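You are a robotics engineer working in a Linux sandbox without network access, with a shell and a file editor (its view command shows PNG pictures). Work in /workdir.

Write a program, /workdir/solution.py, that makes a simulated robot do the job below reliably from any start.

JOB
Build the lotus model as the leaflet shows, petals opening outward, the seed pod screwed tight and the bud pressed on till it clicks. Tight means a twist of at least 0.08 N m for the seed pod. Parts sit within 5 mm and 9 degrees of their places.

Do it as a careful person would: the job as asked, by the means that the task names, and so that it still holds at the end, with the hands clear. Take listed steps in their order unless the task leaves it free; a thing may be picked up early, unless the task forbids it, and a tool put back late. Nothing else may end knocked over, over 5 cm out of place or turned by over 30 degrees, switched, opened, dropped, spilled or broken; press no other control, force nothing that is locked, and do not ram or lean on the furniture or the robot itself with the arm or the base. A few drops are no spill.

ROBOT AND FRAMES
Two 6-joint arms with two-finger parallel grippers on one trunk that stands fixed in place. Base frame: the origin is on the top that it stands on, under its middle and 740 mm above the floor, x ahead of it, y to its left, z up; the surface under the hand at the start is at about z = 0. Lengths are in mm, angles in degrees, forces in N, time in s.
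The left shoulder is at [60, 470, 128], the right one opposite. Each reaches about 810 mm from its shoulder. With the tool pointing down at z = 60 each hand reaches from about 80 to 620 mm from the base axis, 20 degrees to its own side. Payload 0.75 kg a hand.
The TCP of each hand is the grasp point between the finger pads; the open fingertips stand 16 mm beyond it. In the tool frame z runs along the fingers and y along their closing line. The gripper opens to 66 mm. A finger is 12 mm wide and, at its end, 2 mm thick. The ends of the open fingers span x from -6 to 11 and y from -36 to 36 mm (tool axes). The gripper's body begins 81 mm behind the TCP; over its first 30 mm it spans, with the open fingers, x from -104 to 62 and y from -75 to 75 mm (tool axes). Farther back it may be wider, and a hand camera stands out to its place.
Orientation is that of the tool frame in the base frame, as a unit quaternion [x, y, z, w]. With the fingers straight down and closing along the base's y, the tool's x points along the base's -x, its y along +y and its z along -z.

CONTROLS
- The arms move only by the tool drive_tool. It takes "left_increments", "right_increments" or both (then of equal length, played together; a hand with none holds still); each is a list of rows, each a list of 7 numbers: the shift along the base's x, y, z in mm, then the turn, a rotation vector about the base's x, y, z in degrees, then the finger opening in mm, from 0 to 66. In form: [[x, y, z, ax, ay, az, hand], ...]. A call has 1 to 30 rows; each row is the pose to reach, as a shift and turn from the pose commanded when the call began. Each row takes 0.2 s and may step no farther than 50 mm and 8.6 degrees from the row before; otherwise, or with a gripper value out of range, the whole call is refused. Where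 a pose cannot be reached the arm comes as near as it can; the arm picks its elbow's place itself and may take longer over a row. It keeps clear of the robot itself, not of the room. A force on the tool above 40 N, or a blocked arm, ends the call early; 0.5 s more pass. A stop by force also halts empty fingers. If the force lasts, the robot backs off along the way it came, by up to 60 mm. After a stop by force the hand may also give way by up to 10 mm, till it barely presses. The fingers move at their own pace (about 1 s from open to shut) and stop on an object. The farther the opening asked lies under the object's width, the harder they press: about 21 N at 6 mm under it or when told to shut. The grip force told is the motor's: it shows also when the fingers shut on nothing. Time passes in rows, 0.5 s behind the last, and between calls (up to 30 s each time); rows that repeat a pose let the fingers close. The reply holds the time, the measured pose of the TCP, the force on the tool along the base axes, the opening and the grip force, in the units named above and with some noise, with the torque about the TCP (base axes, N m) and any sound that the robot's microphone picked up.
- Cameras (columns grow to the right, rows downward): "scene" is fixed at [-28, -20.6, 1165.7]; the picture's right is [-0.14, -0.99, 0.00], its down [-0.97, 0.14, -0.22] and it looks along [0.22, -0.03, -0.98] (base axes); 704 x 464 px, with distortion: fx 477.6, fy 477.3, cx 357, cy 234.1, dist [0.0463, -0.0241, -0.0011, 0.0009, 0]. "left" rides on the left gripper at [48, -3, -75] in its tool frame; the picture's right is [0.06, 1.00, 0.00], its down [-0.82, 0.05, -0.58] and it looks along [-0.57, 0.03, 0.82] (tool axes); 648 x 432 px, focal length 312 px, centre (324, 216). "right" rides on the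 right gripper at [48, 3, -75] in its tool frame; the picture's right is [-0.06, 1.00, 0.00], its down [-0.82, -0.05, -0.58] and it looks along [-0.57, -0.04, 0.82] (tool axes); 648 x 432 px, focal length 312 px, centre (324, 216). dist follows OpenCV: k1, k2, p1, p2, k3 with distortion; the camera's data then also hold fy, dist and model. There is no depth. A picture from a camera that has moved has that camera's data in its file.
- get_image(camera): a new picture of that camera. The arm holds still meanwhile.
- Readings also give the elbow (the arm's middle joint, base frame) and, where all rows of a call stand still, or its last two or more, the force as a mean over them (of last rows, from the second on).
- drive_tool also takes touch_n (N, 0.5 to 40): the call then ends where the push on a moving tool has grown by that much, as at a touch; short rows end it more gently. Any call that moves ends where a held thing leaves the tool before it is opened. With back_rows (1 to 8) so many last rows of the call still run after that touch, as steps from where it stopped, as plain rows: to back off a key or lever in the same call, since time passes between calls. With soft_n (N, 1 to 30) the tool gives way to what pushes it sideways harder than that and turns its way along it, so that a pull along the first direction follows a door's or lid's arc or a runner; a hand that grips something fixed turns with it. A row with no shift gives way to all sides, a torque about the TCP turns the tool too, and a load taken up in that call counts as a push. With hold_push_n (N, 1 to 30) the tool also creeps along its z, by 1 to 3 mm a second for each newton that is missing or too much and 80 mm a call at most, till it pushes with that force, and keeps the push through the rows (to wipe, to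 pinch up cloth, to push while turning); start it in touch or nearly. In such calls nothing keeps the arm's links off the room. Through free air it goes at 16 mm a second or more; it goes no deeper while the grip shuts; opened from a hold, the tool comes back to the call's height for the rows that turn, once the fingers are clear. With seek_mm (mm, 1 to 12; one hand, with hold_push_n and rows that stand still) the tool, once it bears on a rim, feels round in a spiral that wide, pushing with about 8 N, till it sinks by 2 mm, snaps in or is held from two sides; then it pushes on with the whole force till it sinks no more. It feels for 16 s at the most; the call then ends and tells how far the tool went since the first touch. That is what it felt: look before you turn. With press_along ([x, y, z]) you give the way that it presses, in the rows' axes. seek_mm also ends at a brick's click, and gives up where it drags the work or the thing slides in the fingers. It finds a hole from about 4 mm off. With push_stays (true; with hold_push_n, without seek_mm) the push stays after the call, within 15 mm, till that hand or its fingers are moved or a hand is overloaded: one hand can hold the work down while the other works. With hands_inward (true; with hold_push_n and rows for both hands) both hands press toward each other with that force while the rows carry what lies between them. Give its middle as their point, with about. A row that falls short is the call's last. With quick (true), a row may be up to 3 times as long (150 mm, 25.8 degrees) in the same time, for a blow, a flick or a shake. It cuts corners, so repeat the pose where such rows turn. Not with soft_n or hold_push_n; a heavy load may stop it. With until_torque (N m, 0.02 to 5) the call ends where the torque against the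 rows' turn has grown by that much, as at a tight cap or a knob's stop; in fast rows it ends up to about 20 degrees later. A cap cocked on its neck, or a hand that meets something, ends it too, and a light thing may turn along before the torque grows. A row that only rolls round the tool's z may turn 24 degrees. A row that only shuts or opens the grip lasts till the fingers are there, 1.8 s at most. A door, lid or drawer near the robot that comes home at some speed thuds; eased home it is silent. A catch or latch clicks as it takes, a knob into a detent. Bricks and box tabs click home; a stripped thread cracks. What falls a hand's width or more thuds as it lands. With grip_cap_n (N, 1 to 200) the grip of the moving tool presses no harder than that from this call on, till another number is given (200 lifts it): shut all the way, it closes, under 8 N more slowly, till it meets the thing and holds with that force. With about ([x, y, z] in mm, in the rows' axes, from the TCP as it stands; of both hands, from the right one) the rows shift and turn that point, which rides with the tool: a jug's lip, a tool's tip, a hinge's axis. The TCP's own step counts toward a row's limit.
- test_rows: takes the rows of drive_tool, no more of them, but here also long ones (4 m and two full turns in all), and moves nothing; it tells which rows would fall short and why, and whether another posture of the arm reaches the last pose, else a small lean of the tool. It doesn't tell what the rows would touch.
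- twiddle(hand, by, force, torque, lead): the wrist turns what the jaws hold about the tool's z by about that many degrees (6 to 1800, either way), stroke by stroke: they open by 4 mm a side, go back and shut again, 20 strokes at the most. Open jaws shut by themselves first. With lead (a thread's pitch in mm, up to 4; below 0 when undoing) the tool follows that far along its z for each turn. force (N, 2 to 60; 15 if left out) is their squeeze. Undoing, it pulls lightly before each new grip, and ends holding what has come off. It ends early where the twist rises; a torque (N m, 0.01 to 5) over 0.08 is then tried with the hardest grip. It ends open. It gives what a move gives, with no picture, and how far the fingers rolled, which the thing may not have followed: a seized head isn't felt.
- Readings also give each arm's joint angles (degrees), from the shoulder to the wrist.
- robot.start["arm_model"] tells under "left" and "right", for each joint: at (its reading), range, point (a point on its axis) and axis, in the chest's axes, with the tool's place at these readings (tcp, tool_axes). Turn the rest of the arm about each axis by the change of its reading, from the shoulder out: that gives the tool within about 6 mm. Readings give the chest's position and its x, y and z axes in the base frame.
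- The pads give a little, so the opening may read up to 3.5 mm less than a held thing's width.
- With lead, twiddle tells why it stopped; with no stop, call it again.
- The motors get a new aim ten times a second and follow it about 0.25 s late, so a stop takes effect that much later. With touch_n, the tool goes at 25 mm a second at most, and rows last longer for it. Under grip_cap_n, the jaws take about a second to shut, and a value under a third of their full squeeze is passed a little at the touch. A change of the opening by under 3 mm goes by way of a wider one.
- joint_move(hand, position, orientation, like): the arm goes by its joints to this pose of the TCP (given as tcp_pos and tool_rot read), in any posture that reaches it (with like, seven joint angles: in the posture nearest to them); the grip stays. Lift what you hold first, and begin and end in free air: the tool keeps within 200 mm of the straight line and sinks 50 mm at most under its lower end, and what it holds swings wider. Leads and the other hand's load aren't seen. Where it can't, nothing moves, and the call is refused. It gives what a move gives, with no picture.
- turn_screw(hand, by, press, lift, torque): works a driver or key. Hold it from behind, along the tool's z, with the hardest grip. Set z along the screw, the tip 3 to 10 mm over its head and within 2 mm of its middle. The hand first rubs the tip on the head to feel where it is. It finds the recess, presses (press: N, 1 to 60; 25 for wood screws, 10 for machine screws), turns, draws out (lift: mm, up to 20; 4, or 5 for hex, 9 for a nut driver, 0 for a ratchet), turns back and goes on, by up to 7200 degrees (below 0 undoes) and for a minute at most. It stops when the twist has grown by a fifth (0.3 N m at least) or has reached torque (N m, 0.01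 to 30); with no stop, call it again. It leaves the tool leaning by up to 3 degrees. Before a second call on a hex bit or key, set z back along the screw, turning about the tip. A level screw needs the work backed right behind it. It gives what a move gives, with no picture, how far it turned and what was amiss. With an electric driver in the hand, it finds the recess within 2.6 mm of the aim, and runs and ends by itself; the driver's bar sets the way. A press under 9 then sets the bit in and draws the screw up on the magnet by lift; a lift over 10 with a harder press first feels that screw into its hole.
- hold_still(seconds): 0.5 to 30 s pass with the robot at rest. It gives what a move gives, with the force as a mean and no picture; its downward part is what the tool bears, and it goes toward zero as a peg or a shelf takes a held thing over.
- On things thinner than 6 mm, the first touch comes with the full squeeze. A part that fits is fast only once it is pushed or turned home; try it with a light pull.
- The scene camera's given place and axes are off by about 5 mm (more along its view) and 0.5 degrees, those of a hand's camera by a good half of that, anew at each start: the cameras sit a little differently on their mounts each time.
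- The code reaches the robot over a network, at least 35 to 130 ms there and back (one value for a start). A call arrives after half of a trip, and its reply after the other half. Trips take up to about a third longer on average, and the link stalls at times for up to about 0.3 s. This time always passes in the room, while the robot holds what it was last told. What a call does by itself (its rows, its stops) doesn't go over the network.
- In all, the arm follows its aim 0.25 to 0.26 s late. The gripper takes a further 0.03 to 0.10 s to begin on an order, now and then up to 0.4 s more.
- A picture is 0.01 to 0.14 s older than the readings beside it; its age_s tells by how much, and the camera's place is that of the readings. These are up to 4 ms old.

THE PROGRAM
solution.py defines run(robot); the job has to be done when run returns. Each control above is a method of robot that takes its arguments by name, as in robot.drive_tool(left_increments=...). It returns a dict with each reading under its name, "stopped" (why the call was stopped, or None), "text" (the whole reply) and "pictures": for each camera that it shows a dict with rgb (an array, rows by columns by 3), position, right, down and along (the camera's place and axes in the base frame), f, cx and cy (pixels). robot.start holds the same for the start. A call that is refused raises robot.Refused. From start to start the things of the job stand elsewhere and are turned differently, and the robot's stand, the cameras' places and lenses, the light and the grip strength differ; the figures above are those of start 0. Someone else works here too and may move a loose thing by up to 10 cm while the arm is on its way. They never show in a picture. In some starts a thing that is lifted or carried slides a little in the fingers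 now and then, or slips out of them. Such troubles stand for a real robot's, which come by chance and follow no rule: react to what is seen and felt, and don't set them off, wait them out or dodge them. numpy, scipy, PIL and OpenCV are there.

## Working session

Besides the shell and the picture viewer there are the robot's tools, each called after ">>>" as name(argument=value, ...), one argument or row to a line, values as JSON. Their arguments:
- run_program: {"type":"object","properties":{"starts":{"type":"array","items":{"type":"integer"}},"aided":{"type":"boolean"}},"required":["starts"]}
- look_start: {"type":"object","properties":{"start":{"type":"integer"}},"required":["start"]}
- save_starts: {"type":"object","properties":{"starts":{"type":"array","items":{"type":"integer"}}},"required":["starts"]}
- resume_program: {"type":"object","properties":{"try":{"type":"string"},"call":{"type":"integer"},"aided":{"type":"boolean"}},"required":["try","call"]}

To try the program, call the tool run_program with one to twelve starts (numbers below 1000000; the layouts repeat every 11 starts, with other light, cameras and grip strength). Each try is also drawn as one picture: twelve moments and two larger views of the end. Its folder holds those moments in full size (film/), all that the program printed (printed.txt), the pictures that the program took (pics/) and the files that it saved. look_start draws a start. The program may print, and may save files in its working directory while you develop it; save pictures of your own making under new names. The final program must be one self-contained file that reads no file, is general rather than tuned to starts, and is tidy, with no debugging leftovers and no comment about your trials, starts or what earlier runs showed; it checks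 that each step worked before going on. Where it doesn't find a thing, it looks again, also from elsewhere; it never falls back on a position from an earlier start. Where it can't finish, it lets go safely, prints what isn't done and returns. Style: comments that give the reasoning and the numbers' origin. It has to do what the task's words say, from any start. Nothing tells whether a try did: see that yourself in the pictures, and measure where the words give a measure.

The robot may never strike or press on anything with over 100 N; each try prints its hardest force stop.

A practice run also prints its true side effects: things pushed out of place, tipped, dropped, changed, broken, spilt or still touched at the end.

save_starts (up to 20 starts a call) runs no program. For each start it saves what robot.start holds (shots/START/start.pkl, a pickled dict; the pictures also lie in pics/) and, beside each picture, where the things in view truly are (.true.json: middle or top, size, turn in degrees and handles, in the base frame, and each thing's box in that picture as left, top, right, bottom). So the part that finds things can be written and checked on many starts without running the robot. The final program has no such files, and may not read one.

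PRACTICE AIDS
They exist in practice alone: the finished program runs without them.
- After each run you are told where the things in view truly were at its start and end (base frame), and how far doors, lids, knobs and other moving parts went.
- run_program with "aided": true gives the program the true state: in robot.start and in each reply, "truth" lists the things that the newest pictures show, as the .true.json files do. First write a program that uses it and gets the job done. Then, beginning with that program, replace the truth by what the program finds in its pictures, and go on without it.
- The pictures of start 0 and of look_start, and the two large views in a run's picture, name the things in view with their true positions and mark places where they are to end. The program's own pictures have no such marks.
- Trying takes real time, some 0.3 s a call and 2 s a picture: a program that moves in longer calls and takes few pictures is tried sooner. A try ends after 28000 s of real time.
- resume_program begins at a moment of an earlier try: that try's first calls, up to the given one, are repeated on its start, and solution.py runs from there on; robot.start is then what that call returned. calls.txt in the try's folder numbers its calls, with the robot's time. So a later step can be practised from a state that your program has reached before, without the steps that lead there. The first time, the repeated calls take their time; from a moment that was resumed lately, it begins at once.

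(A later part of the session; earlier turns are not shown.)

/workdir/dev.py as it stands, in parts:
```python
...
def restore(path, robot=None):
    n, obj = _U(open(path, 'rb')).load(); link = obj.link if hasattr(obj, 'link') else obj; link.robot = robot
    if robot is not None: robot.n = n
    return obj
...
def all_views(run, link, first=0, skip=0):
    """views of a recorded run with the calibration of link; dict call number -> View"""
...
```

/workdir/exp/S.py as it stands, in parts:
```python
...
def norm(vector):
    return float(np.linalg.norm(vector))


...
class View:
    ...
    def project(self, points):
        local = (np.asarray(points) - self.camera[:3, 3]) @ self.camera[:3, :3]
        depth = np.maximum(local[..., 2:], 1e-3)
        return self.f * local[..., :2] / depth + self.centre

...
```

```bash
cd /workdir && cat src/00_head.py src/10_geometry.py src/20_arm.py
```

```text
"""Builds the lotus model with two soft arms.

Lengths are in mm and angles in degrees.  A pose is a 4x4 matrix in the base frame.
"""
import itertools
import math

import cv2
import numpy as np
from scipy import sparse
from scipy.spatial import cKDTree
from scipy.spatial.transform import Rotation

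cv2.setNumThreads(1)
RAD = math.pi / 180
HANDS = ("left", "right")
X, Y, Z = np.eye(3)


class Failed(Exception):
    """A step did not work; the caller looks again or gives the step up."""


# ---------------------------------------------------------------- geometry

def pose(at=(0, 0, 0), rot=None):
    out = np.eye(4)
    out[:3, 3] = at
    if rot is not None:
        out[:3, :3] = rot
    return out


def spin(vector):
    """Rotation matrix of a rotation vector in degrees."""
    return cv2.Rodrigues(np.asarray(vector, float) * RAD)[0]


def turn_of(rot):
    """Rotation vector, in degrees, of a rotation matrix."""
    return Rotation.from_matrix(rot).as_rotvec(degrees=True)


def turned(axis, angle):
    return pose(rot=spin(np.asarray(axis) * angle))


def inverse(frame):
    return pose(-frame[:3, :3].T @ frame[:3, 3], frame[:3, :3].T)


def apply(frame, points):
    return np.asarray(points) @ frame[:3, :3].T + frame[:3, 3]


def shifted(frame, by):
    return pose(frame[:3, 3] + by, frame[:3, :3])


def nudged(frame, twist):
    """The frame shifted by twist[:3] and turned about its own origin by twist[3:] (base axes)."""
    return pose(frame[:3, 3] + twist[:3], spin(twist[3:]) @ frame[:3, :3])


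def twist_between(start, end):
    return np.r_[end[:3, 3] - start[:3, 3], turn_of(end[:3, :3] @ start[:3, :3].T)]


def norm(vector):
    return float(np.linalg.norm(vector))


def unit(vector):
    return vector / np.maximum(np.linalg.norm(vector, axis=-1, keepdims=True), 1e-9)


def wrap(angle, period=360.0):
    return (angle + period / 2) % period - period / 2


def heading(vector):
    return math.degrees(math.atan2(vector[1], vector[0]))


def angle_between(a, b):
    return math.degrees(math.acos(np.clip(unit(a) @ unit(b), -1, 1)))


def flat(angle):
    """Level unit vector with this heading."""
    return np.array([math.cos(angle * RAD), math.sin(angle * RAD), 0.0])


def hand_pose(at, yaw, pitch=0.0, roll=0.0):
    """Tool pose whose camera looks along the heading yaw; pitch 0 has the fingers straight down."""
    return pose(at, spin(Z * yaw) @ spin(Y * (180 - pitch)) @ spin(Z * roll))


# ---------------------------------------------------------------- the arms

# Link sizes, as robot.start["arm_model"] gives them: the upper arm is cranked forward.
CRANK, UPPER, FOREARM, HAND = 59.55, 300.0, 300.0, 199.75
# Joints are counted right-handed here; the left arm reads three of them mirrored.
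READ_SIGNS = {"left": np.array([-1, 1, 1, -1, 1, -1]), "right": np.ones(6)}
READ_SLOTS = [0, 1, 3, 4, 5, 6]
# The arm model's ranges less a margin for sag and offsets; the elbow is kept from full stretch,
# where the arm sways for long.
LOWEST = np.array([-170, -98, 24, -168, -99, -168])
HIGHEST = np.array([170, 66, 172, 168, 121, 168])
# Half the width of each joint's friction band, and the scatter of a small move, in degrees.
FRICTION = np.array([0.12, 0.55, 0.3, 0.09, 0.19, 0.08])
SCATTER = np.array([0.09, 0.16, 0.12, 0.09, 0.11, 0.11])
ROW_MM, ROW_DEG = 42.0, 7.6       # a row may step 50 mm and 8.6 degrees; friction adds to it


def about_axis(index, angles):
    c, s = np.cos(angles * RAD), np.sin(angles * RAD)
    i, j = (index + 1) % 3, (index + 2) % 3
    out = np.zeros(np.shape(angles) + (3, 3))
    out[..., index, index] = 1
    out[..., i, i] = out[..., j, j] = c
    out[..., j, i], out[..., i, j] = s, -s
    return out


def chain(shoulder, joints):
    """Tool poses, joint axes and points on those axes, for joint angles of shape (..., 6)."""
    joints = np.asarray(joints, float)
    rot = np.eye(3)
    at = np.broadcast_to(shoulder, joints.shape[:-1] + (3,))
    links = ((2, (0, 0, 0)), (1, (CRANK, 0, UPPER)), (1, (0, 0, FOREARM)),
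             (2, (0, 0, 0)), (1, (0, 0, 0)), (2, (0, 0, HAND)))
    axes, points = [], []
    for k, (axis, link) in enumerate(links):
        rot = rot @ about_axis(axis, joints[..., k])
        axes.append(rot[..., axis])
        points.append(at)
        at = at + rot @ np.array(link, float)
    tool = np.zeros(joints.shape[:-1] + (4, 4))
    tool[..., :3, :3], tool[..., :3, 3], tool[..., 3, 3] = rot, at, 1
    return tool, np.stack(axes, -2), np.stack(points, -2)


def unchain(shoulder, tool, near=None):
    """Joint angles for a tool pose, the wrist on the branch next to `near`; None out of reach."""
    wrist = tool[:3, 3] - HAND * tool[:3, 2] - shoulder
    upper, crank = math.hypot(CRANK, UPPER), math.atan2(CRANK, UPPER)
    bend = (wrist @ wrist - upper ** 2 - FOREARM ** 2) / (2 * upper * FOREARM)
    if abs(bend) > 1:
        return None
    bend = math.acos(bend)
    lean = (math.atan2(math.hypot(wrist[0], wrist[1]), wrist[2])
            - math.atan2(FOREARM * math.sin(bend), upper + FOREARM * math.cos(bend)))
    arm = [heading(wrist), (lean - crank) / RAD, (bend + crank) / RAD]
    rest = (spin(Z * arm[0]) @ spin(Y * (arm[1] + arm[2]))).T @ tool[:3, :3]
    hand = np.array([math.atan2(rest[1, 2], rest[0, 2]), math.acos(np.clip(rest[2, 2], -1, 1)),
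                     math.atan2(rest[2, 1], -rest[2, 0])]) / RAD
    if near is not None:
        other = wrap(hand * [1, -1, 1] + [180, 0, 180])
        if abs(wrap(other[0] - near[3])) < abs(wrap(hand[0] - near[3])):
            hand = other
    return np.r_[arm, hand]


def within_range(joints):
    return joints is not None and bool(np.all(joints > LOWEST) and np.all(joints < HIGHEST))


class Arm:
    """One arm: where it truly is, and how to get it to a place in spite of friction.

    The readings are off by a fixed angle in each joint and a slight tilt of the arm's foot.
    Calibration fills in `offsets`, `foot` and `mount`; all poses in and out are then true ones.
    """

    def __init__(self, link, name):
        self.link, self.name = link, name
        self.side = 1 if name == "left" else -1
        start = link.robot.start
        self.shoulder = np.add(start["arm_model"][name]["point"][1], start["chest position"]).round()
        self.offsets = np.zeros(6)
        self.foot = np.eye(4)
        self.mount = np.eye(4)             # correction to the camera's given place, in the tool frame
        self.gap = min(66.0, start[name + "_opening"])
        self.read(start)
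        self.aim = self.joints - self.sag(self.joints)

    def read(self, reply):
        """The TCP's place is read finer than the joint angles, so the joints are fitted to it."""
        self.reply = reply
        coarse = np.array(reply[self.name + "_joint angles"])[READ_SLOTS] * READ_SIGNS[self.name]
        tool, axes, points = chain(self.shoulder, coarse)
        told = pose(reply[self.name + "_tcp_pos"], Rotation.from_quat(reply[self.name + "_tool_rot"]).as_matrix())
        weight = np.r_[[1 / 0.12] * 3, [1 / 0.06] * 3]
        jacobian = np.c_[np.cross(axes, tool[:3, 3] - points) * RAD, axes].T * weight[:, None]
        self.joints = coarse + np.linalg.solve(jacobian.T @ jacobian + np.eye(6) / 0.04 ** 2,
                                               jacobian.T @ (weight * twist_between(tool, told)))
        self.opening = reply[self.name + "_opening"]
        self.force = np.array(reply[self.name + "_contact_force"])

    @property
    def tool(self):
        return self.tool_at(self.joints)

    def tool_at(self, joints):
        return self.foot @ chain(self.shoulder, joints + self.offsets)[0]

    def joints_for(self, tool, near=None):
        joints = unchain(self.shoulder, inverse(self.foot) @ tool, near)
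        return None if joints is None else joints - self.offsets

    def reach(self, joints):
        """How far out the arm's weight hangs: 1 with the wrist 300 mm from the shoulder's axis."""
        lean, bend = joints[1] * RAD, (joints[1] + joints[2]) * RAD
        return (1.5 * (CRANK * math.cos(lean) + UPPER * math.sin(lean)) + FOREARM * math.sin(bend)) / 330

    def sag(self, joints):
        """Only the shoulder's sag changes enough with posture to matter."""
        return np.array([0, 0.7 * self.reach(joints), 0, 0, 0, 0])

    def friction(self, joints):
        return FRICTION + [0, 0.22 * abs(self.reach(joints)), 0, 0, 0, 0]

    def pull(self):
        """How far each motor's aim lies beyond its joint."""
        return self.aim + self.sag(self.joints) - self.joints

    def forget_aim(self):
        """After a stop or a call that moves by itself, the aim is about where the arm is."""
        self.aim = self.joints - self.sag(self.joints)

    def aims_along(self, path, gain=6.0):
        """Aims that lead each joint by its friction band in the direction in which it has to move."""
        band = self.friction(self.joints)
        pull, before, aims = np.clip(self.pull(), -band, band), self.joints, []
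        for joints in path:
            band = self.friction(joints)
            pull = np.clip(pull + gain * (joints - before), -band, band)
            aims.append(joints + pull - self.sag(joints))
            before = joints
        return aims

    def rows(self, aims):
        """drive_tool rows for these aims, with more rows put in where a step is too long."""
        fine, before = [], self.aim
        for aim in aims:
            step = twist_between(*chain(self.shoulder, [before, aim])[0])
            count = max(1, math.ceil(max(norm(step[:3]) / 48, norm(step[3:]) / 8.3)))
            fine += [before + (aim - before) * k / count for k in range(1, count + 1)]
            before = aim
        return fine

    def paced(self, path, speed=1.0):
        """Resamples a path of joint angles into rows that speed up and slow down gently."""
        path = np.vstack([self.joints, *path])
        dense = np.vstack([np.linspace(a, b, 2 + int(np.abs(b - a).max() / 2))[1:] for a, b in zip(path, path[1:])])
        dense = np.vstack([path[:1], dense])
        tools = chain(self.shoulder, dense)[0]
        turns = Rotation.from_matrix(tools[1:, :3, :3] @ tools[:-1, :3, :3].transpose(0, 2, 1)).magnitude() / RAD
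        steps = np.max([np.linalg.norm(np.diff(tools[:, :3, 3], axis=0), axis=1) / ROW_MM, turns / ROW_DEG,
                        np.abs(np.diff(dense, axis=0)).max(1) / 10], axis=0) / speed
        along = np.r_[0, np.cumsum(steps + 1e-9)]
        count = math.ceil(along[-1] + 1.5)
        pace = np.minimum(np.minimum(np.arange(count) + 1, count - np.arange(count)) * 0.45 - 0.2, 1)
        while pace.sum() < along[-1]:
            pace = np.insert(pace, len(pace) // 2, 1)
        stops = np.cumsum(pace) / pace.sum() * along[-1]
        return list(np.stack([np.interp(stops, along, dense[:, k]) for k in range(6)], 1))

    def line(self, start, end, step=12.0):
        """Joint angles along a straight move of the TCP from the joints `start`; None if out of range."""
        first = self.tool_at(start)
        twist = twist_between(first, end)
        count = 1 + int(max(norm(twist[:3]) / step, norm(twist[3:]) / 6))
        path = [start]
        for k in range(1, count + 1):
            joints = self.joints_for(nudged(first, twist * k / count), path[-1])
            if not within_range(joints) or np.abs(joints - path[-1]).max() > 35:
                return None
            path.append(joints)
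        return path[1:]

    def follow(self, path, speed=1.0, rest=0, **options):
        aims = self.aims_along(self.paced(path, speed))
        return self.link.drive({self: aims + aims[-1:] * rest}, **options)

    def slide_to(self, tool, speed=0.5, **options):
        path = self.line(self.joints, tool)
        if path is None:
            raise Failed("the %s arm can't reach that far" % self.name)
        return self.follow(path, speed, **options)

    def settle(self, goal, point=(0, 0, 0), slack=(0.3, 0.3, 0.8, 0.7), tries=8):
        """Trims the pose till `point` (tool frame) is within the slack: x, y, z in mm and degrees.

        Every joint that moves lands a little off, so each round moves only the set of joints that
        promises the smallest error, which mostly leaves the stiff-running shoulder alone.
        """
        weight = 1 / np.r_[slack[:3], [slack[3]] * 3]
        for attempt in range(tries + 1):
            tool = self.tool
            error = weight * twist_between(tool @ pose(point), goal @ pose(point))
            if max(norm(error[:2]), abs(error[2]), norm(error[3:])) < 1:
                return True
            if attempt == tries:
                return False
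            _, axes, points = chain(self.shoulder, self.joints + self.offsets)
            jacobian = np.c_[np.cross(axes, apply(tool, point) - points) * RAD, axes].T * weight[:, None]
            noise = ((jacobian * SCATTER) ** 2).sum(0)
            best, least = None, np.inf
            for chosen in itertools.product((False, True), repeat=6):
                chosen = np.array(chosen)
                if chosen.any():
                    part = jacobian[:, chosen]
                    step = np.linalg.solve(part.T @ part + 0.05 * np.eye(chosen.sum()), part.T @ error)
                    cost = norm(error - part @ step) ** 2 + 0.5 * noise[chosen].sum()
                    if cost < least:
                        best, least = np.zeros(6), cost
                        best[chosen] = step
            aim = self.aims_along([self.joints + best], gain=12.0)[0]
            self.link.drive({self: [(self.aim + aim) / 2, aim]})

    def grip(self, gap, **options):
        """Moves only the fingers; such a row lasts till they are there."""
        self.gap = float(np.clip(gap, 0, 66))
        return self.link.drive({self: [self.aim] * 2}, free=False, **options)


class Link:
    """The calls to the robot; keeps both arms' readings and aims up to date."""

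    def __init__(self, robot):
        self.robot = robot
        self.arms = [Arm(self, name) for name in HANDS]

    def call(self, control, **arguments):
        reply = getattr(self.robot, control)(**arguments)
        for arm in self.arms:
            arm.read(reply)
        return reply

    def drive(self, moves, free=True, **options):
        """Plays aims, given per arm.  `free`: nothing is touched, so no joint lags beyond its friction."""
        moves = {arm: arm.rows(aims) for arm, aims in moves.items()}
        count = max(len(aims) for aims in moves.values())
        per_call = math.ceil(count / math.ceil(count / 21))     # 21 rows turn less than half a turn
        for first in range(0, count, per_call):
            arguments = {}
            for arm, aims in moves.items():
                aims = (aims + aims[-1:] * count)[first:min(first + per_call, count)]
                tools = chain(arm.shoulder, [arm.aim] + aims)[0]
                arguments[arm.name + "_increments"] = [[*twist_between(tools[0], tool).tolist(), arm.gap]
                                                       for tool in tools[1:]]
                arm.aim = aims[-1]
            reply = self.call("drive_tool", **arguments, **options)
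            cut = reply["stopped"] or any("out of reach" in key for key in reply)
            for arm in moves:
                if cut or "hold_push_n" in options:
                    arm.forget_aim()
                elif free:
                    band = arm.friction(arm.joints)
                    arm.aim = arm.aim + np.clip(arm.pull(), -band, band) - arm.pull()
            if cut:
                return dict(reply, stopped=reply["stopped"] or "out of reach")
        return reply

    def look(self, arm):
        return View(arm, self.robot.get_image(camera=arm.name)["pictures"][arm.name])
```

```bash
cd /workdir && cat src/30_calib.py dev.py build.py
```

```text
# ---------------------------------------------------------------- pictures and calibration

class View:
    """A hand camera's picture.  Its true pose follows the arm's calibration."""

    def __init__(self, arm, picture):
        self.arm, self.joints, self.opening = arm, arm.joints.copy(), arm.opening
        self.rgb = np.ascontiguousarray(picture["rgb"], np.uint8)
        axes = np.array([picture["right"], picture["down"], picture["along"]], float).T
        self.told = pose(picture["position"], Rotation.from_matrix(axes).as_matrix())
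        self.f = picture["f"]
        self.centre = np.array([picture["cx"], picture["cy"]]) - 0.5      # pixel centres lie on whole numbers
        self.locate()

    def locate(self):
        self.tool = self.arm.tool_at(self.joints)
        in_tool = inverse(chain(self.arm.shoulder, self.joints)[0]) @ self.told
        mount = self.arm.mount
        self.camera = self.tool @ pose(in_tool[:3, 3] + mount[:3, 3], mount[:3, :3] @ in_tool[:3, :3])

    def project(self, points):
        local = (np.asarray(points) - self.camera[:3, 3]) @ self.camera[:3, :3]
        depth = np.maximum(local[..., 2:], 1e-3)
        return self.f * local[..., :2] / depth + self.centre

    def rays(self, pixels):
        pixels = np.asarray(pixels, float)
        local = np.concatenate([(pixels - self.centre) / self.f, np.ones(pixels.shape[:-1] + (1,))], -1)
        return unit(local @ self.camera[:3, :3].T)

    def at_height(self, pixels, z):
        rays, eye = self.rays(pixels), self.camera[:3, 3]
        return eye + rays * ((z - eye[2]) / np.minimum(rays[..., 2:], -1e-3))


def feature_tracks(views):
    """SIFT features followed through the views, as (view index, track index, pixel) arrays."""
    sift = cv2.SIFT_create(800, contrastThreshold=0.025, enable_precise_upscale=True)
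    found = []
    for view in views:
        same = np.array([other.rgb.max(2) for other in views if other.arm is view.arm])
        fingers = cv2.dilate((np.percentile(same, 75, axis=0) < 85).astype(np.uint8), np.ones((11, 11), np.uint8))
        keys, codes = sift.detectAndCompute(cv2.cvtColor(view.rgb, cv2.COLOR_RGB2GRAY), 1 - fingers)
        codes = np.zeros((0, 128), np.float32) if codes is None else np.sqrt(codes / codes.sum(1, keepdims=True))
        found.append((np.array([key.pt for key in keys]).reshape(-1, 2), codes))
    parent = {}

    def root(node):
        while parent.setdefault(node, node) != node:
            parent[node] = parent[parent[node]]
            node = parent[node]
        return node

    for i, j in itertools.combinations(range(len(views)), 2):
        (pixels_i, codes_i), (pixels_j, codes_j) = found[i], found[j]
        if min(len(codes_i), len(codes_j)) < 20:
            continue
        distance = 2 - 2 * codes_i @ codes_j.T
        rows, nearest = np.arange(len(codes_i)), distance.argmin(1)
        best = distance[rows, nearest]
        mutual = distance.argmin(0)[nearest] == rows
        distance[rows, nearest] = 9
        a = rows[mutual & (best < 0.55 * distance.min(1))]
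        b = nearest[a]
        # The readings are good to some degrees, which rules out gross mismatches.
        ray_a, ray_b = views[i].rays(pixels_i[a]), views[j].rays(pixels_j[b])
        line = views[j].camera[:3, 3] - views[i].camera[:3, 3]
        plausible = np.abs(unit(np.cross(ray_a, ray_b)) @ line) < 55
        a, b = a[plausible], b[plausible]
        if len(a) < 16:
            continue
        _, inliers = cv2.findFundamentalMat(pixels_i[a], pixels_j[b], cv2.FM_RANSAC, 1.0, 0.99, 300)
        if inliers is not None and inliers.sum() >= 12:
            for m, n in zip(a[inliers.ravel() > 0], b[inliers.ravel() > 0]):
                parent[root((i, m))] = root((j, n))
    groups = {}
    for node in list(parent):
        groups.setdefault(root(node), []).append(node)
    tracks = []
    for nodes in groups.values():
        seen = [i for i, _ in nodes]
        nodes = [(i, m) for i, m in nodes if seen.count(i) == 1]
        if len(nodes) >= 3:
            tracks.append(nodes)
    if len(tracks) < 80:
        raise Failed("too few features to calibrate on")
    return (np.array([i for nodes in tracks for i, _ in nodes]),
            np.array([k for k, nodes in enumerate(tracks) for _ in nodes]),
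            np.array([found[i][0][m] for nodes in tracks for i, m in nodes]))


def crossing(eyes, rays, track, weight):
    """The point nearest to each track's rays, and how well they fix it."""
    across = (np.eye(3) - rays[:, :, None] * rays[:, None, :]) * weight[:, None, None]
    normal, target = np.zeros((track.max() + 1, 3, 3)), np.zeros((track.max() + 1, 3))
    np.add.at(normal, track, across)
    np.add.at(target, track, np.einsum("nij,nj->ni", across, eyes))
    return np.linalg.solve(normal + 1e-9 * np.eye(3), target[..., None])[..., 0], np.linalg.eigvalsh(normal)[:, 0]


# Expected size of an arm's errors: six joint offsets, the foot's shift and tilt, the camera's shift and turn.
ARM_SPREAD = np.r_[0.8, 0.8, 0.8, 2, 2, 3, [0.5] * 3, 0.4, 0.4, [2.5] * 3, [0.3] * 3]
VIEW_SPREAD = np.r_[[0.18] * 3, [0.03] * 3]      # what is left over in a single view


def arm_effects(view):
    """How the camera's pose (shift, turn) changes with each of the arm's errors."""
    arm, eye = view.arm, view.camera[:3, 3]
    _, axes, points = chain(arm.shoulder, view.joints + arm.offsets)
    tool_axes, none = view.tool[:3, :3].T, np.zeros((3, 3))
    tilt = np.eye(3)[:2]
    return np.vstack([np.c_[np.cross(axes, eye - points) * RAD, axes], np.c_[np.eye(3), none],
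                      np.c_[np.cross(tilt, eye - arm.shoulder) * RAD, tilt],
                      np.c_[tool_axes, none], np.c_[none, tool_axes]]).T


def calibrate(arms, views):
    """Bundle adjustment in which the cameras' poses hang on the arms' errors.  Returns the 3D features."""
    which, track, pixels = feature_tracks(views)
    count, size = len(views), len(ARM_SPREAD)
    errors, leftover = np.zeros(2 * size), np.zeros((count, 6))
    f, centre = views[0].f, views[0].centre
    for tolerance in (25, 12, 6, 3, 2, 1.2, 0.8, 0.6, 0.5, 0.5):
        cameras = np.array([nudged(view.camera, rest) for view, rest in zip(views, leftover)])
        eyes, axes = cameras[which, :3, 3], cameras[which, :3, :3]
        rays = unit(np.einsum("nij,nj->ni", axes, np.c_[(pixels - centre) / f, np.ones(len(pixels))]))
        good = np.ones(len(track), bool)
        for _ in range(2):
            points, firmness = crossing(eyes, rays, track, good + 1e-3)
            offset = points[track] - eyes
            local = np.einsum("nij,ni->nj", axes, offset)
            depth = np.maximum(local[:, 2:], 1)
            miss = f * local[:, :2] / depth + centre - pixels
            good = (firmness[track] > 0.03) & (depth[:, 0] > 60) & (np.linalg.norm(miss, axis=1) < 5 * tolerance)
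        good &= np.bincount(track, good)[track] >= 3
        weight = good / 0.35 / np.sqrt(1 + (miss ** 2).sum(1) / tolerance ** 2) / max(1, tolerance / 2)
        lens = np.zeros((len(miss), 2, 3))
        lens[:, 0, 0] = lens[:, 1, 1] = f / depth[:, 0]
        lens[:, :, 2] = -f * local[:, :2] / depth ** 2
        by_point = np.einsum("nab,ncb->nac", lens, axes) * weight[:, None, None]
        by_camera = np.concatenate([-by_point, np.cross(by_point, offset[:, None]) * RAD], 2)
        rows, shape = np.arange(len(miss) + 1), 2 * len(miss)
        cam = sparse.bsr_matrix((by_camera, which, rows), shape=(shape, 6 * count)).tocsr()
        pnt = sparse.bsr_matrix((by_point, track, rows), shape=(shape, 3 * len(points))).tocsr()
        blocks = np.tile(1e-6 * np.eye(3), (len(points), 1, 1))
        np.add.at(blocks, track, by_point.transpose(0, 2, 1) @ by_point)
        loose = sparse.bsr_matrix((np.linalg.inv(blocks), np.arange(len(points)), np.arange(len(points) + 1)))
        residual, mixed = (miss * weight[:, None]).ravel(), cam.T @ pnt
        normal = (cam.T @ cam - mixed @ loose @ mixed.T).toarray()          # the features are solved out
        slope = cam.T @ residual - mixed @ (loose @ (pnt.T @ residual))
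        effects = np.zeros((count, 6, 2 * size))
        for k, view in enumerate(views):
            first = arms.index(view.arm) * size
            effects[k, :, first:first + size] = arm_effects(view)
        effects = np.c_[effects.reshape(6 * count, -1), np.eye(6 * count)]
        prior = 1 / np.r_[ARM_SPREAD, ARM_SPREAD, np.tile(VIEW_SPREAD, count)] ** 2
        step = -np.linalg.solve(effects.T @ normal @ effects + np.diag(prior),
                                effects.T @ slope + prior * np.r_[errors, leftover.ravel()])
        errors += step[:2 * size]
        leftover += step[2 * size:].reshape(-1, 6)
        for arm, own in zip(arms, errors.reshape(2, -1)):
            arm.offsets = own[:6].copy()
            arm.foot = pose(arm.shoulder + own[6:9], spin([*own[9:11], 0])) @ pose(-arm.shoulder)
            arm.mount = pose(own[11:14], spin(own[14:]))
        for view in views:
            view.locate()
    if np.median(np.linalg.norm(miss[good], axis=1)) > 0.6 or good.sum() < 300:
        raise Failed("the calibration does not fit the pictures")
    DEBUG('calib', errors=errors.reshape(2, -1), leftover=leftover.std(0), n=int(good.sum()), px=float(np.median(np.linalg.norm(miss[good], axis=1))), per=np.bincount(which, good).astype(int))
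    return points[(np.bincount(track, good) >= 3) & (firmness > 0.1)]


# The survey, for the left arm and mirrored for the right: TCP, yaw, pitch, roll.  The views cover the
# table twice over and turn every wrist joint well, with the leaflet's print in most of them.
SURVEY = [((320, 520, 290), 0, -16, 0), ((430, 540, 280), 5, 12, 0), ((410, 420, 300), -30, 15, 15),
          ((470, 340, 270), -115, 5, 0), ((300, 330, 250), -55, 22, -20), ((270, 230, 250), 65, -5, 0),
          ((140, 230, 290), -5, -12, 0), ((260, 250, 300), -12, -4, 0), ((380, 200, 290), -12, 8, 0),
          ((360, 130, 240), -80, -3, 0), ((300, 60, 240), 30, 10, 0), ((240, 20, 240), 0, -3, 0),
          ((210, 150, 250), -90, 0, 0), ((250, 130, 230), -15, 40, 25), ((340, 130, 230), -30, 25, -25)]
HOME = ((300, 500, 300), 0, 0, 0)


def mirrored(arm, at, yaw, pitch, roll):
    return hand_pose(np.multiply(at, [1, arm.side, 1]), yaw * arm.side, pitch, roll * arm.side)


def survey(link):
    """Each arm in turn photographs its half of the table, while the other waits at its side."""
    moves = {}
    for arm in link.arms:
        home = arm.joints_for(mirrored(arm, *HOME))
        drawn_in = np.r_[arm.joints[0], home[1:5], arm.joints[5]]       # up and back before it swings
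        moves[arm] = arm.aims_along(arm.paced([drawn_in, home]))
    link.drive(moves)
    views = []
    for arm in link.arms:
        for place in SURVEY:
            arm.follow([arm.joints_for(mirrored(arm, *place))], rest=2)
            views.append(link.look(arm))
        arm.follow([arm.joints_for(mirrored(arm, *HOME))])
    return views


# ======================= development only
import pickle as _pk, time as _time, os as _os, traceback as _tb
np.set_printoptions(precision=2, suppress=True, linewidth=170)
_REC = None
def DEBUG(tag, *a, **k):
    t = '%4d %5.0f' % (_REC.n, _REC.t) if _REC else ''
    print(t, tag, *[np.round(x, 2) if isinstance(x, (float, np.floating)) else x for x in a], *['%s=%s' % (n, np.round(v, 2) if isinstance(v, (float, np.floating)) else v) for n, v in k.items()], flush=True)
class Recorder:
    def __init__(s, robot):
        global _REC
        s._r = robot; s.start = robot.start; s.Refused = robot.Refused; s.n = 0; s.t = robot.start.get('time', 0); _REC = s
        s._f = open('rec.pkl', 'wb'); _pk.dump(robot.start, s._f); s.truth = robot.start.get('truth'); s.seen = set(robot.start)
    def __getattr__(s, name):
        def f(**kw):
            r = getattr(s._r, name)(**kw); s.n += 1; s.t = r.get('time', s.t); s.truth = r.get('truth', s.truth)
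            o = {k: v for k, v in r.items() if k != 'text'}
            if 'pictures' in o: o['pictures'] = {c: dict(p, rgb=cv2.imencode('.png', p['rgb'], [cv2.IMWRITE_PNG_COMPRESSION, 1])[1]) for c, p in o['pictures'].items()}
            _pk.dump((name, kw, o), s._f); s._f.flush()
            extra = {k: v for k, v in r.items() if k not in s.seen and k not in ('taken', 'truth', 'pictures') and 'allow a turn' not in k and 'mean force' not in k}
            if extra or r['stopped']: DEBUG('   reply', name, r['stopped'], extra)
            return r
        return f
def checkpoint(name, obj):
    _publish()
    link = obj.link if hasattr(obj, 'link') else obj; r = link.robot; link.robot = None
    _pk.dump((_REC.n, obj), open(name + '.ck', 'wb')); link.robot = r; DEBUG('checkpoint', name)
class _U(_pk.Unpickler):
    def find_class(s, m, n): return globals()[n] if n in globals() and isinstance(globals()[n], type) else super().find_class(m, n)
def restore(path, robot=None):
    n, obj = _U(open(path, 'rb')).load(); link = obj.link if hasattr(obj, 'link') else obj; link.robot = robot
    if robot is not None: robot.n = n
    return obj
import sys as _sys, types as _types
def _publish():
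    m = _sys.modules.setdefault('S', _types.ModuleType('S'))
    for k, v in list(globals().items()):
        if isinstance(v, type) and v.__module__ in (__name__, 'S'): v.__module__ = 'S'; setattr(m, k, v)

def records(run):
    f = open('/workdir/runs/%s/rec.pkl' % run, 'rb'); start = _pk.load(f)
    def gen():
        while True:
            try: name, kw, r = _pk.load(f)
            except EOFError: return
            yield name, kw, r
    return start, gen()
def unpack(r):
    if 'pictures' in r: r = dict(r, pictures={c: dict(p, rgb=cv2.imdecode(p['rgb'], 1)) for c, p in r['pictures'].items()})
    return r
class Replay:
    class Refused(Exception): pass
    def __init__(s, run): s.start, s.g = records(run); s.n = 0
    def __getattr__(s, name):
        def f(**kw):
            n, k, r = next(s.g); s.n += 1
            assert n == name, (s.n, n, name)
            return unpack(r)
        return f
def all_views(run, link, first=0, skip=0):
    """views of a recorded run with the calibration of link; dict call number -> View"""
    start, g = records(run); out = {}
    for a in link.arms: a.read(start)
    for n, (name, kw, r) in enumerate(g, first + 1):
        if 'left_tcp_pos' in r:
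            for a in link.arms: a.read(r)
        if name == 'get_image' and kw['camera'] != 'scene' and n > skip:
            a = link.arms[HANDS.index(kw['camera'])]; out[n] = View(a, unpack(r)['pictures'][a.name]); out[n].truth = r.get('truth')
            out[n].tools = [b.tool for b in link.arms]; out[n].openings = [b.opening for b in link.arms]
    return out

class Fake:
    """replays the first n calls of a run, then moves ideally and repeats the last picture"""
    class Refused(Exception): pass
    def __init__(s, run, n): s.rp = Replay(run); s.start = s.rp.start; s.left = n; s.last = s.start; s.pic = dict(s.start['pictures'])
    def __getattr__(s, name):
        def f(**kw):
            if s.left > 0:
                s.left -= 1; r = getattr(s.rp, name)(**kw)
                if 'left_tcp_pos' in r: s.last = r
                return r
            if name == 'get_image': return dict(stopped=None, pictures=s.pic)
            r = dict(s.last); r['stopped'] = None
            for h in HANDS:
                rows = kw.get(h + '_increments')
                if rows:
                    sh = np.array([60, 470 if h == 'left' else -470, 128.]); j = np.array(r[h + '_joint angles'])[READ_SLOTS] * READ_SIGNS[h]; T0 = chain(sh, j)[0]; prev = T0
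                    for row in rows:
                        T = nudged(T0, np.array(row[:6])); d = twist_between(prev, T); prev = T
                        assert norm(d[:3]) <= 50 and norm(d[3:]) <= 8.6, d
                        j = unchain(sh, T, j)
                    q = np.zeros(7); q[READ_SLOTS] = j * READ_SIGNS[h]
                    r.update({h + '_joint angles': list(q), h + '_tcp_pos': list(T[:3, 3]), h + '_tool_rot': list(Rotation.from_matrix(T[:3, :3]).as_quat()), h + '_opening': rows[-1][6]})
                    r['time'] += 0.2 * len(rows) + 0.5
            s.last = r; return r
        return f
import sys, glob, re
src=''.join(open(f).read() for f in sorted(glob.glob('/workdir/src/*.py')))
arg=sys.argv[1] if len(sys.argv)>1 else None
if arg=='final':
    src=re.sub(r'(?m)^\s*(DEBUG|CHECKPOINT)\(.*\n','',src)
    open('/workdir/solution.py','w').write(src.rstrip()+'\n')
else:
    dev=src+open('/workdir/dev.py').read()
    open('/workdir/exp/S.py','w').write(dev)
    if arg: open('/workdir/solution.py','w').write(dev+open(arg).read())
```

>>> run_program(
  starts=[0,2,6],
  aided=true,
)

```text
start 0: the program ran to its end; ended at 545 s after 300 calls; force stops 0; side effects: none; picture: runs/008_start0/film.png
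truly, at the start (base frame, mm): blue pond base middle [216.0, -109.0, 13.0], turned 16.0 degrees; flower stem middle [363.0, 83.0, 70.0], turned -90.0 degrees; large petal middle [179.0, 48.0, 7.0], turned 43.0 degrees; large petal middle [496.0, 258.0, 3.0], turned -68.0 degrees; large petal middle [315.0, 163.0, 25.0], turned -19.0 degrees; large petal middle [420.0, 359.0, 3.0], turned 1.0 degrees; large petal middle [55.0, 322.0, 3.0], turned 43.0 degrees; large petal middle [149.0, 143.0, 3.0], turned 65.0 degrees; small petal middle [394.0, -452.0, 10.0], turned -171.0 degrees; small petal middle [450.0, -350.0, 3.0], turned 29.0 degrees; small petal middle [226.0, -535.0, 5.0], turned 142.0 degrees; small petal middle [292.0, -498.0, 19.0], turned -112.0 degrees; small petal middle [282.0, -593.0, 3.0], turned -42.0 degrees; small petal middle [356.0, -573.0, 3.0], turned 142.0 degrees; yellow stamen ring middle [300.0, -332.0, 20.0], turned 25.0 degrees; bud stalk middle [391.0, -395.0, 84.0], turned -90.0 degrees
truly, at the end (base frame, mm): blue pond base middle [216.0, -109.0, 13.0], turned 16.0 degrees; flower stem middle [363.0, 83.0, 70.0], turned -90.0 degrees; large petal middle [179.0, 48.0, 7.0], turned 43.0 degrees; large petal middle [496.0, 258.0, 3.0], turned -68.0 degrees; large petal middle [315.0, 163.0, 25.0], turned -19.0 degrees; large petal middle [420.0, 359.0, 3.0], turned 1.0 degrees; large petal middle [55.0, 322.0, 3.0], turned 43.0 degrees; large petal middle [149.0, 143.0, 3.0], turned 65.0 degrees; small petal middle [394.0, -452.0, 10.0], turned -171.0 degrees; small petal middle [450.0, -350.0, 3.0], turned 29.0 degrees; small petal middle [226.0, -535.0, 5.0], turned 142.0 degrees; small petal middle [292.0, -498.0, 19.0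], turned -112.0 degrees; small petal middle [282.0, -593.0, 3.0], turned -42.0 degrees; small petal middle [356.0, -573.0, 3.0], turned 142.0 degrees; yellow stamen ring middle [300.0, -332.0, 20.0], turned 25.0 degrees; bud stalk middle [391.0, -395.0, 84.0], turned -90.0 degrees
  63   102 calib errors=[[ 0.73  0.11 -0.06 -1.69  0.64  0.48  0.06 -0.95  0.04 -0.09 -0.08 -2.78 -1.33  1.46  0.04  0.09  0.03]
 [ 1.58 -0.39  0.44 -4.22 -0.87 -2.14 -0.06  0.95 -0.04 -0.31  0.08  1.98 -2.53 -2.54  0.17 -0.09  0.03]] leftover=[0.06 0.05 0.07 0.01 0.01 0.01] n=1747 px=0.22 per=[  0   0   9   0  76   0  12  25  47  34  27  77   8 121 128   0   0  61   0 133  26  75 109 134  49 156  95  20 142 183]
  63   102 checkpoint cal
  94   177 pod 14
 126   239 bud 15
 168   304 stalk 20
 190   346 leaf 10
 230   410 stem 18
 260   469    reply drive_tool stopped in row 6 (right hand): the arm was blocked; the commanded pose is now the measured one {'the right forearm leant on something, up to 22 N': '', 'stops so far': 1, 'stopped in row 6 (right hand)': 'the arm was blocked; the commanded pose is now the measured one'}
 261   469 small 13
 262   472    reply drive_tool None {'the right forearm leant on something, up to 5 N': '', 'stops so far': 1}
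 263   475    reply drive_tool None {'stops so far': 1}
 264   479    reply drive_tool None {'stops so far': 1}
 265   483    reply drive_tool None {'stops so far': 1}
 267   486    reply drive_tool None {'stops so far': 1}
 269   490    reply drive_tool None {'stops so far': 1}
 271   493    reply drive_tool None {'stops so far': 1}
 272   496    reply drive_tool None {'stops so far': 1}
 274   501    reply drive_tool None {'stops so far': 1}
 276   504    reply drive_tool None {'stops so far': 1}
 278   507    reply drive_tool None {'stops so far': 1}
 279   510    reply drive_tool None {'stops so far': 1}
 281   514    reply drive_tool None {'stops so far': 1}
 283   518    reply drive_tool None {'stops so far': 1}
 285   521    reply drive_tool None {'stops so far': 1}
 287   523    reply drive_tool None {'stops so far': 1}
 289   526    reply drive_tool None {'stops so far': 1}
 291   528    reply drive_tool None {'stops so far': 1}
 293   530    reply drive_tool None {'stops so far': 1}
 295   533    reply drive_tool None {'stops so far': 1}
 297   537    reply drive_tool None {'stops so far': 1}
 298   540    reply drive_tool None {'stops so far': 1}
 299   540 large 16
 300   545    reply drive_tool None {'stops so far': 1}

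start 2: the program ran to its end; ended at 429 s after 228 calls; force stops 0; side effects: none; picture: runs/008_start2/film.png
truly, at the start (base frame, mm): blue pond base middle [307.0, -27.0, 13.0], turned -90.0 degrees; flower stem middle [183.0, -22.0, 58.0], turned -92.0 degrees; large petal middle [177.0, 359.0, 3.0], turned -17.0 degrees; large petal middle [287.0, 116.0, 11.0], turned -115.0 degrees; large petal middle [124.0, 161.0, 3.0], turned -10.0 degrees; large petal middle [432.0, 385.0, 11.0], turned 118.0 degrees; large petal middle [480.0, 97.0, 3.0], turned 93.0 degrees; large petal middle [164.0, 284.0, 3.0], turned -166.0 degrees; small petal middle [341.0, -516.0, 3.0], turned 82.0 degrees; small petal middle [288.0, -189.0, 11.0], turned -81.0 degrees; small petal middle [206.0, -460.0, 3.0], turned 85.0 degrees; small petal middle [278.0, -494.0, 3.0], turned -4.0 degrees; small petal middle [399.0, -358.0, 11.0], turned 86.0 degrees; small petal middle [492.0, -396.0, 7.0], turned -176.0 degrees; yellow stamen ring middle [98.0, -210.0, 12.0], turned -4.0 degrees; bud stalk middle [441.0, -345.0, 84.0], turned -90.0 degrees
truly, at the end (base frame, mm): blue pond base middle [307.0, -27.0, 13.0], turned -90.0 degrees; flower stem middle [183.0, -22.0, 58.0], turned -92.0 degrees; large petal middle [177.0, 359.0, 3.0], turned -17.0 degrees; large petal middle [287.0, 116.0, 11.0], turned -115.0 degrees; large petal middle [124.0, 161.0, 3.0], turned -10.0 degrees; large petal middle [432.0, 385.0, 11.0], turned 118.0 degrees; large petal middle [480.0, 97.0, 3.0], turned 93.0 degrees; large petal middle [164.0, 284.0, 3.0], turned -166.0 degrees; small petal middle [341.0, -516.0, 3.0], turned 82.0 degrees; small petal middle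 [288.0, -189.0, 11.0], turned -81.0 degrees; small petal middle [206.0, -460.0, 3.0], turned 85.0 degrees; small petal middle [278.0, -494.0, 3.0], turned -4.0 degrees; small petal middle [399.0, -358.0, 11.0], turned 86.0 degrees; small petal middle [492.0, -396.0, 7.0], turned -176.0 degrees; yellow stamen ring middle [98.0, -210.0, 12.0], turned -4.0 degrees; bud stalk middle [441.0, -345.0, 84.0], turned -90.0 degrees
  63   103 calib errors=[[ 0.4  -0.52 -0.34  0.19  0.5  -1.79  0.01  0.76 -0.01  0.07  0.4   2.05  2.7   4.52 -0.07 -0.02 -0.05]
 [ 0.15  0.12 -0.    0.96 -1.77  1.6  -0.01 -0.76  0.01  0.03 -0.4  -1.24  0.21  0.24  0.17  0.39  0.02]] leftover=[0.05 0.05 0.05 0.01 0.01 0.01] n=2640 px=0.25 per=[  0   0 112   0 206   0  61 130 178  71  84 180  20 230 261   0   0  77   0 157   9  33  89 149  64  78 121  14 137 179]
  63   103 checkpoint cal
  75   133 stem 6
  83   143 stemlow 4
  96   164 large 6
 136   248 pod 19
 166   304 ring 12
 174   323 small 3
 207   390 bud 16
 226   423 base 9

start 6: the program ran to its end; ended at 515 s after 295 calls; force stops 0; side effects: none; picture: runs/008_start6/film.png
truly, at the start (base frame, mm): blue pond base middle [328.0, -40.0, 13.0], turned -90.0 degrees; flower stem middle [495.0, 368.0, 58.0], turned -153.0 degrees; large petal middle [187.0, 118.0, 3.0], turned -100.0 degrees; large petal middle [237.0, 455.0, 3.0], turned 179.0 degrees; large petal middle [433.0, 56.0, 3.0], turned -13.0 degrees; large petal middle [126.0, 299.0, 3.0], turned -23.0 degrees; large petal middle [409.0, 431.0, 6.0], turned 98.0 degrees; large petal middle [425.0, 257.0, 11.0], turned 83.0 degrees; small petal middle [448.0, -164.0, 9.0], turned -128.0 degrees; small petal middle [199.0, -77.0, 3.0],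 turned 148.0 degrees; small petal middle [341.0, -289.0, 11.0], turned -136.0 degrees; small petal middle [204.0, -334.0, 3.0], turned -77.0 degrees; small petal middle [449.0, -457.0, 10.0], turned -163.0 degrees; small petal middle [380.0, -500.0, 7.0], turned 109.0 degrees; yellow stamen ring middle [522.0, -313.0, 12.0], turned -90.0 degrees; bud stalk middle [441.0, -345.0, 84.0], turned -90.0 degrees
truly, at the end (base frame, mm): blue pond base middle [328.0, -40.0, 13.0], turned -90.0 degrees; flower stem middle [495.0, 368.0, 58.0], turned -153.0 degrees; large petal middle [187.0, 118.0, 3.0], turned -100.0 degrees; large petal middle [237.0, 455.0, 3.0], turned 179.0 degrees; large petal middle [433.0, 56.0, 3.0], turned -13.0 degrees; large petal middle [126.0, 299.0, 3.0], turned -23.0 degrees; large petal middle [409.0, 431.0, 6.0], turned 98.0 degrees; large petal middle [425.0, 257.0, 11.0], turned 83.0 degrees; small petal middle [448.0, -164.0, 9.0], turned -128.0 degrees; small petal middle [199.0, -77.0, 3.0], turned 148.0 degrees; small petal middle [341.0, -289.0, 11.0], turned -136.0 degrees; small petal middle [204.0, -334.0, 3.0], turned -77.0 degrees; small petal middle [449.0, -457.0, 10.0], turned -163.0 degrees; small petal middle [380.0, -500.0, 7.0], turned 109.0 degrees; yellow stamen ring middle [522.0, -313.0, 12.0], turned -90.0 degrees; bud stalk middle [441.0, -345.0, 84.0], turned -90.0 degrees
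 None {'hardest press of base, trunk or arm so far': '78 N', 'stops so far': 1}
 260   457    reply drive_tool None {'hardest press of base, trunk or arm so far': '78 N', 'stops so far': 1}
 262   460    reply drive_tool None {'hardest press of base, trunk or arm so far': '78 N', 'stops so far': 1}
 264   462    reply drive_tool None {'hardest press of base, trunk or arm so far': '78 N', 'stops so far': 1}
 265   464    reply drive_tool None {'hardest press of base, trunk or arm so far': '78 N', 'stops so far': 1}
 267   467    reply drive_tool None {'hardest press of base, trunk or arm so far': '78 N', 'stops so far': 1}
 269   468    reply drive_tool None {'hardest press of base, trunk or arm so far': '78 N', 'stops so far': 1}
 270   471    reply drive_tool None {'hardest press of base, trunk or arm so far': '78 N', 'stops so far': 1}
 272   474    reply drive_tool None {'hardest press of base, trunk or arm so far': '78 N', 'stops so far': 1}
 274   477    reply drive_tool None {'hardest press of base, trunk or arm so far': '78 N', 'stops so far': 1}
 275   481    reply drive_tool None {'hardest press of base, trunk or arm so far': '78 N', 'stops so far': 1}
 276   484    reply drive_tool None {'hardest press of base, trunk or arm so far': '78 N', 'stops so far': 1}
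 277   487    reply drive_tool None {'hardest press of base, trunk or arm so far': '78 N', 'stops so far': 1}
 279   489    reply drive_tool None {'hardest press of base, trunk or arm so far': '78 N', 'stops so far': 1}
 281   492    reply drive_tool None {'hardest press of base, trunk or arm so far': '78 N', 'stops so far': 1}
 282   495    reply drive_tool None {'hardest press of base, trunk or arm so far': '78 N', 'stops so far': 1}
 284   497    reply drive_tool None {'hardest press of base, trunk or arm so far': '78 N', 'stops so far': 1}
 286   500    reply drive_tool None {'hardest press of base, trunk or arm so far': '78 N', 'stops so far': 1}
 287   503    reply drive_tool None {'hardest press of base, trunk or arm so far': '78 N', 'stops so far': 1}
 289   505    reply drive_tool None {'hardest press of base, trunk or arm so far': '78 N', 'stops so far': 1}
 291   509    reply drive_tool None {'hardest press of base, trunk or arm so far': '78 N', 'stops so far': 1}
 292   512    reply drive_tool None {'hardest press of base, trunk or arm so far': '78 N', 'stops so far': 1}
 294   515    reply drive_tool None {'hardest press of base, trunk or arm so far': '78 N', 'stops so far': 1}
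```

```bash
cd /workdir && sed -i "s/and 'mean force' not in k}/and 'mean force' not in k and 'so far' not in k}/" dev.py && python3 build.py && grep -v "reply drive_tool None {'hardest\|reply drive_tool None {'stops" runs/008_start6/printed.txt | cut -c1-400; cat > exp/g0.py <<'E'
import sys; sys.path.insert(0,'/workdir/exp')
from S import *
import pickle
def load(run):
    link=restore('/workdir/runs/%s/cal.ck'%run); V=all_views(run,link); tags=pickle.load(open('/workdir/runs/%s/tags.pkl'%run,'rb'))
    return link,V,tags
def sheet(views,at,half_mm,out,cols=6,px=260,draw=None,labels=None):
    tiles=[]
    for k,v in enumerate(views):
        c=v.project(np.array(at,float)); d=((np.array(at)-v.camera[:3,3])@v.camera[:3,2]); h=half_mm*v.f/d
        up=v.project(np.array(at,float)+[0,0,5])-c; a=math.atan2(up[0],-up[1])
        if norm(up)<0.5*5*v.f/d*0.3: a=math.pi
        s=px/2/h; R=np.array([[math.cos(a),math.sin(a)],[-math.sin(a),math.cos(a)]])*s
        M=np.c_[R,px/2-R@c]
        t=cv2.warpAffine(v.rgb,M,(px,px),flags=cv2.INTER_CUBIC)
        if draw: draw(t,lambda p:v.project(p)@M[:,:2].T+M[:,2],v)
        cv2.putText(t,str(labels[k] if labels else k),(3,14),0,0.5,(255,0,0),1)
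        tiles.append(t)
    while len(tiles)%cols: tiles.append(np.zeros_like(tiles[0]))
    im=np.vstack([np.hstack(tiles[i:i+cols]) for i in range(0,len(tiles),cols)])
    cv2.imwrite(out,im[...,::-1])
E
cat > exp/g1.py <<'E'
from g0 import *
link,V,tags=load('008_start0')
for name,at,h in (('pod',(378,-82,18),28),('bud',(363,-155,15),40),('stalk',(391,-395,135),30),('leaf',(140,-310,35),55),('stem',(363,83,105),42),('small',(356,-573,8),60),('large',(496,258,8),60)):
    ns=[n for n in tags if tags[n]==name]
    sheet([V[n] for n in ns],at,h,'/workdir/v/g_%s.png'%name,labels=ns)
E
cd exp && python3 g1.py
```

```text
  63   101 calib errors=[[ 0.84  0.42 -0.61 -1.51  0.11  2.29  0.01  0.37 -0.04  0.01 -0.09 -1.94  2.7   0.83  0.08  0.13 -0.01]
 [-0.23  0.15 -0.01  1.77 -2.63  3.83 -0.01 -0.37  0.04  0.39  0.09 -2.02 -0.93  0.15  0.08  0.35  0.07]] leftover=[0.04 0.04 0.04 0.01 0.01 0.01] n=2374 px=0.24 per=[  1   1  77   0 104   1  24  90 144  55  63 137  16 154 179   0   0  97   0 181  28  65  99 166  64 108 146   4 162 208]
  63   101 checkpoint cal
  84   151 large 9
 126   214 stem 20
 162   269 stemlow 17
 171   283 base 4
 196   335 small 10
 221   378    reply drive_tool stopped in row 15 (right hand): the arm was blocked (upper arm on something outside); the commanded pose is now the measured one {'the right upper arm leant on something, up to 79 N': '', 'hardest press of base, trunk or arm so far': '78 N', 'stops so far': 1, 'stopped in row 15 (right hand)': 'the arm was blocked (upper arm on something outside); the commanded pose 
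 233   400 leaf 17
 239   410 ring 3
```

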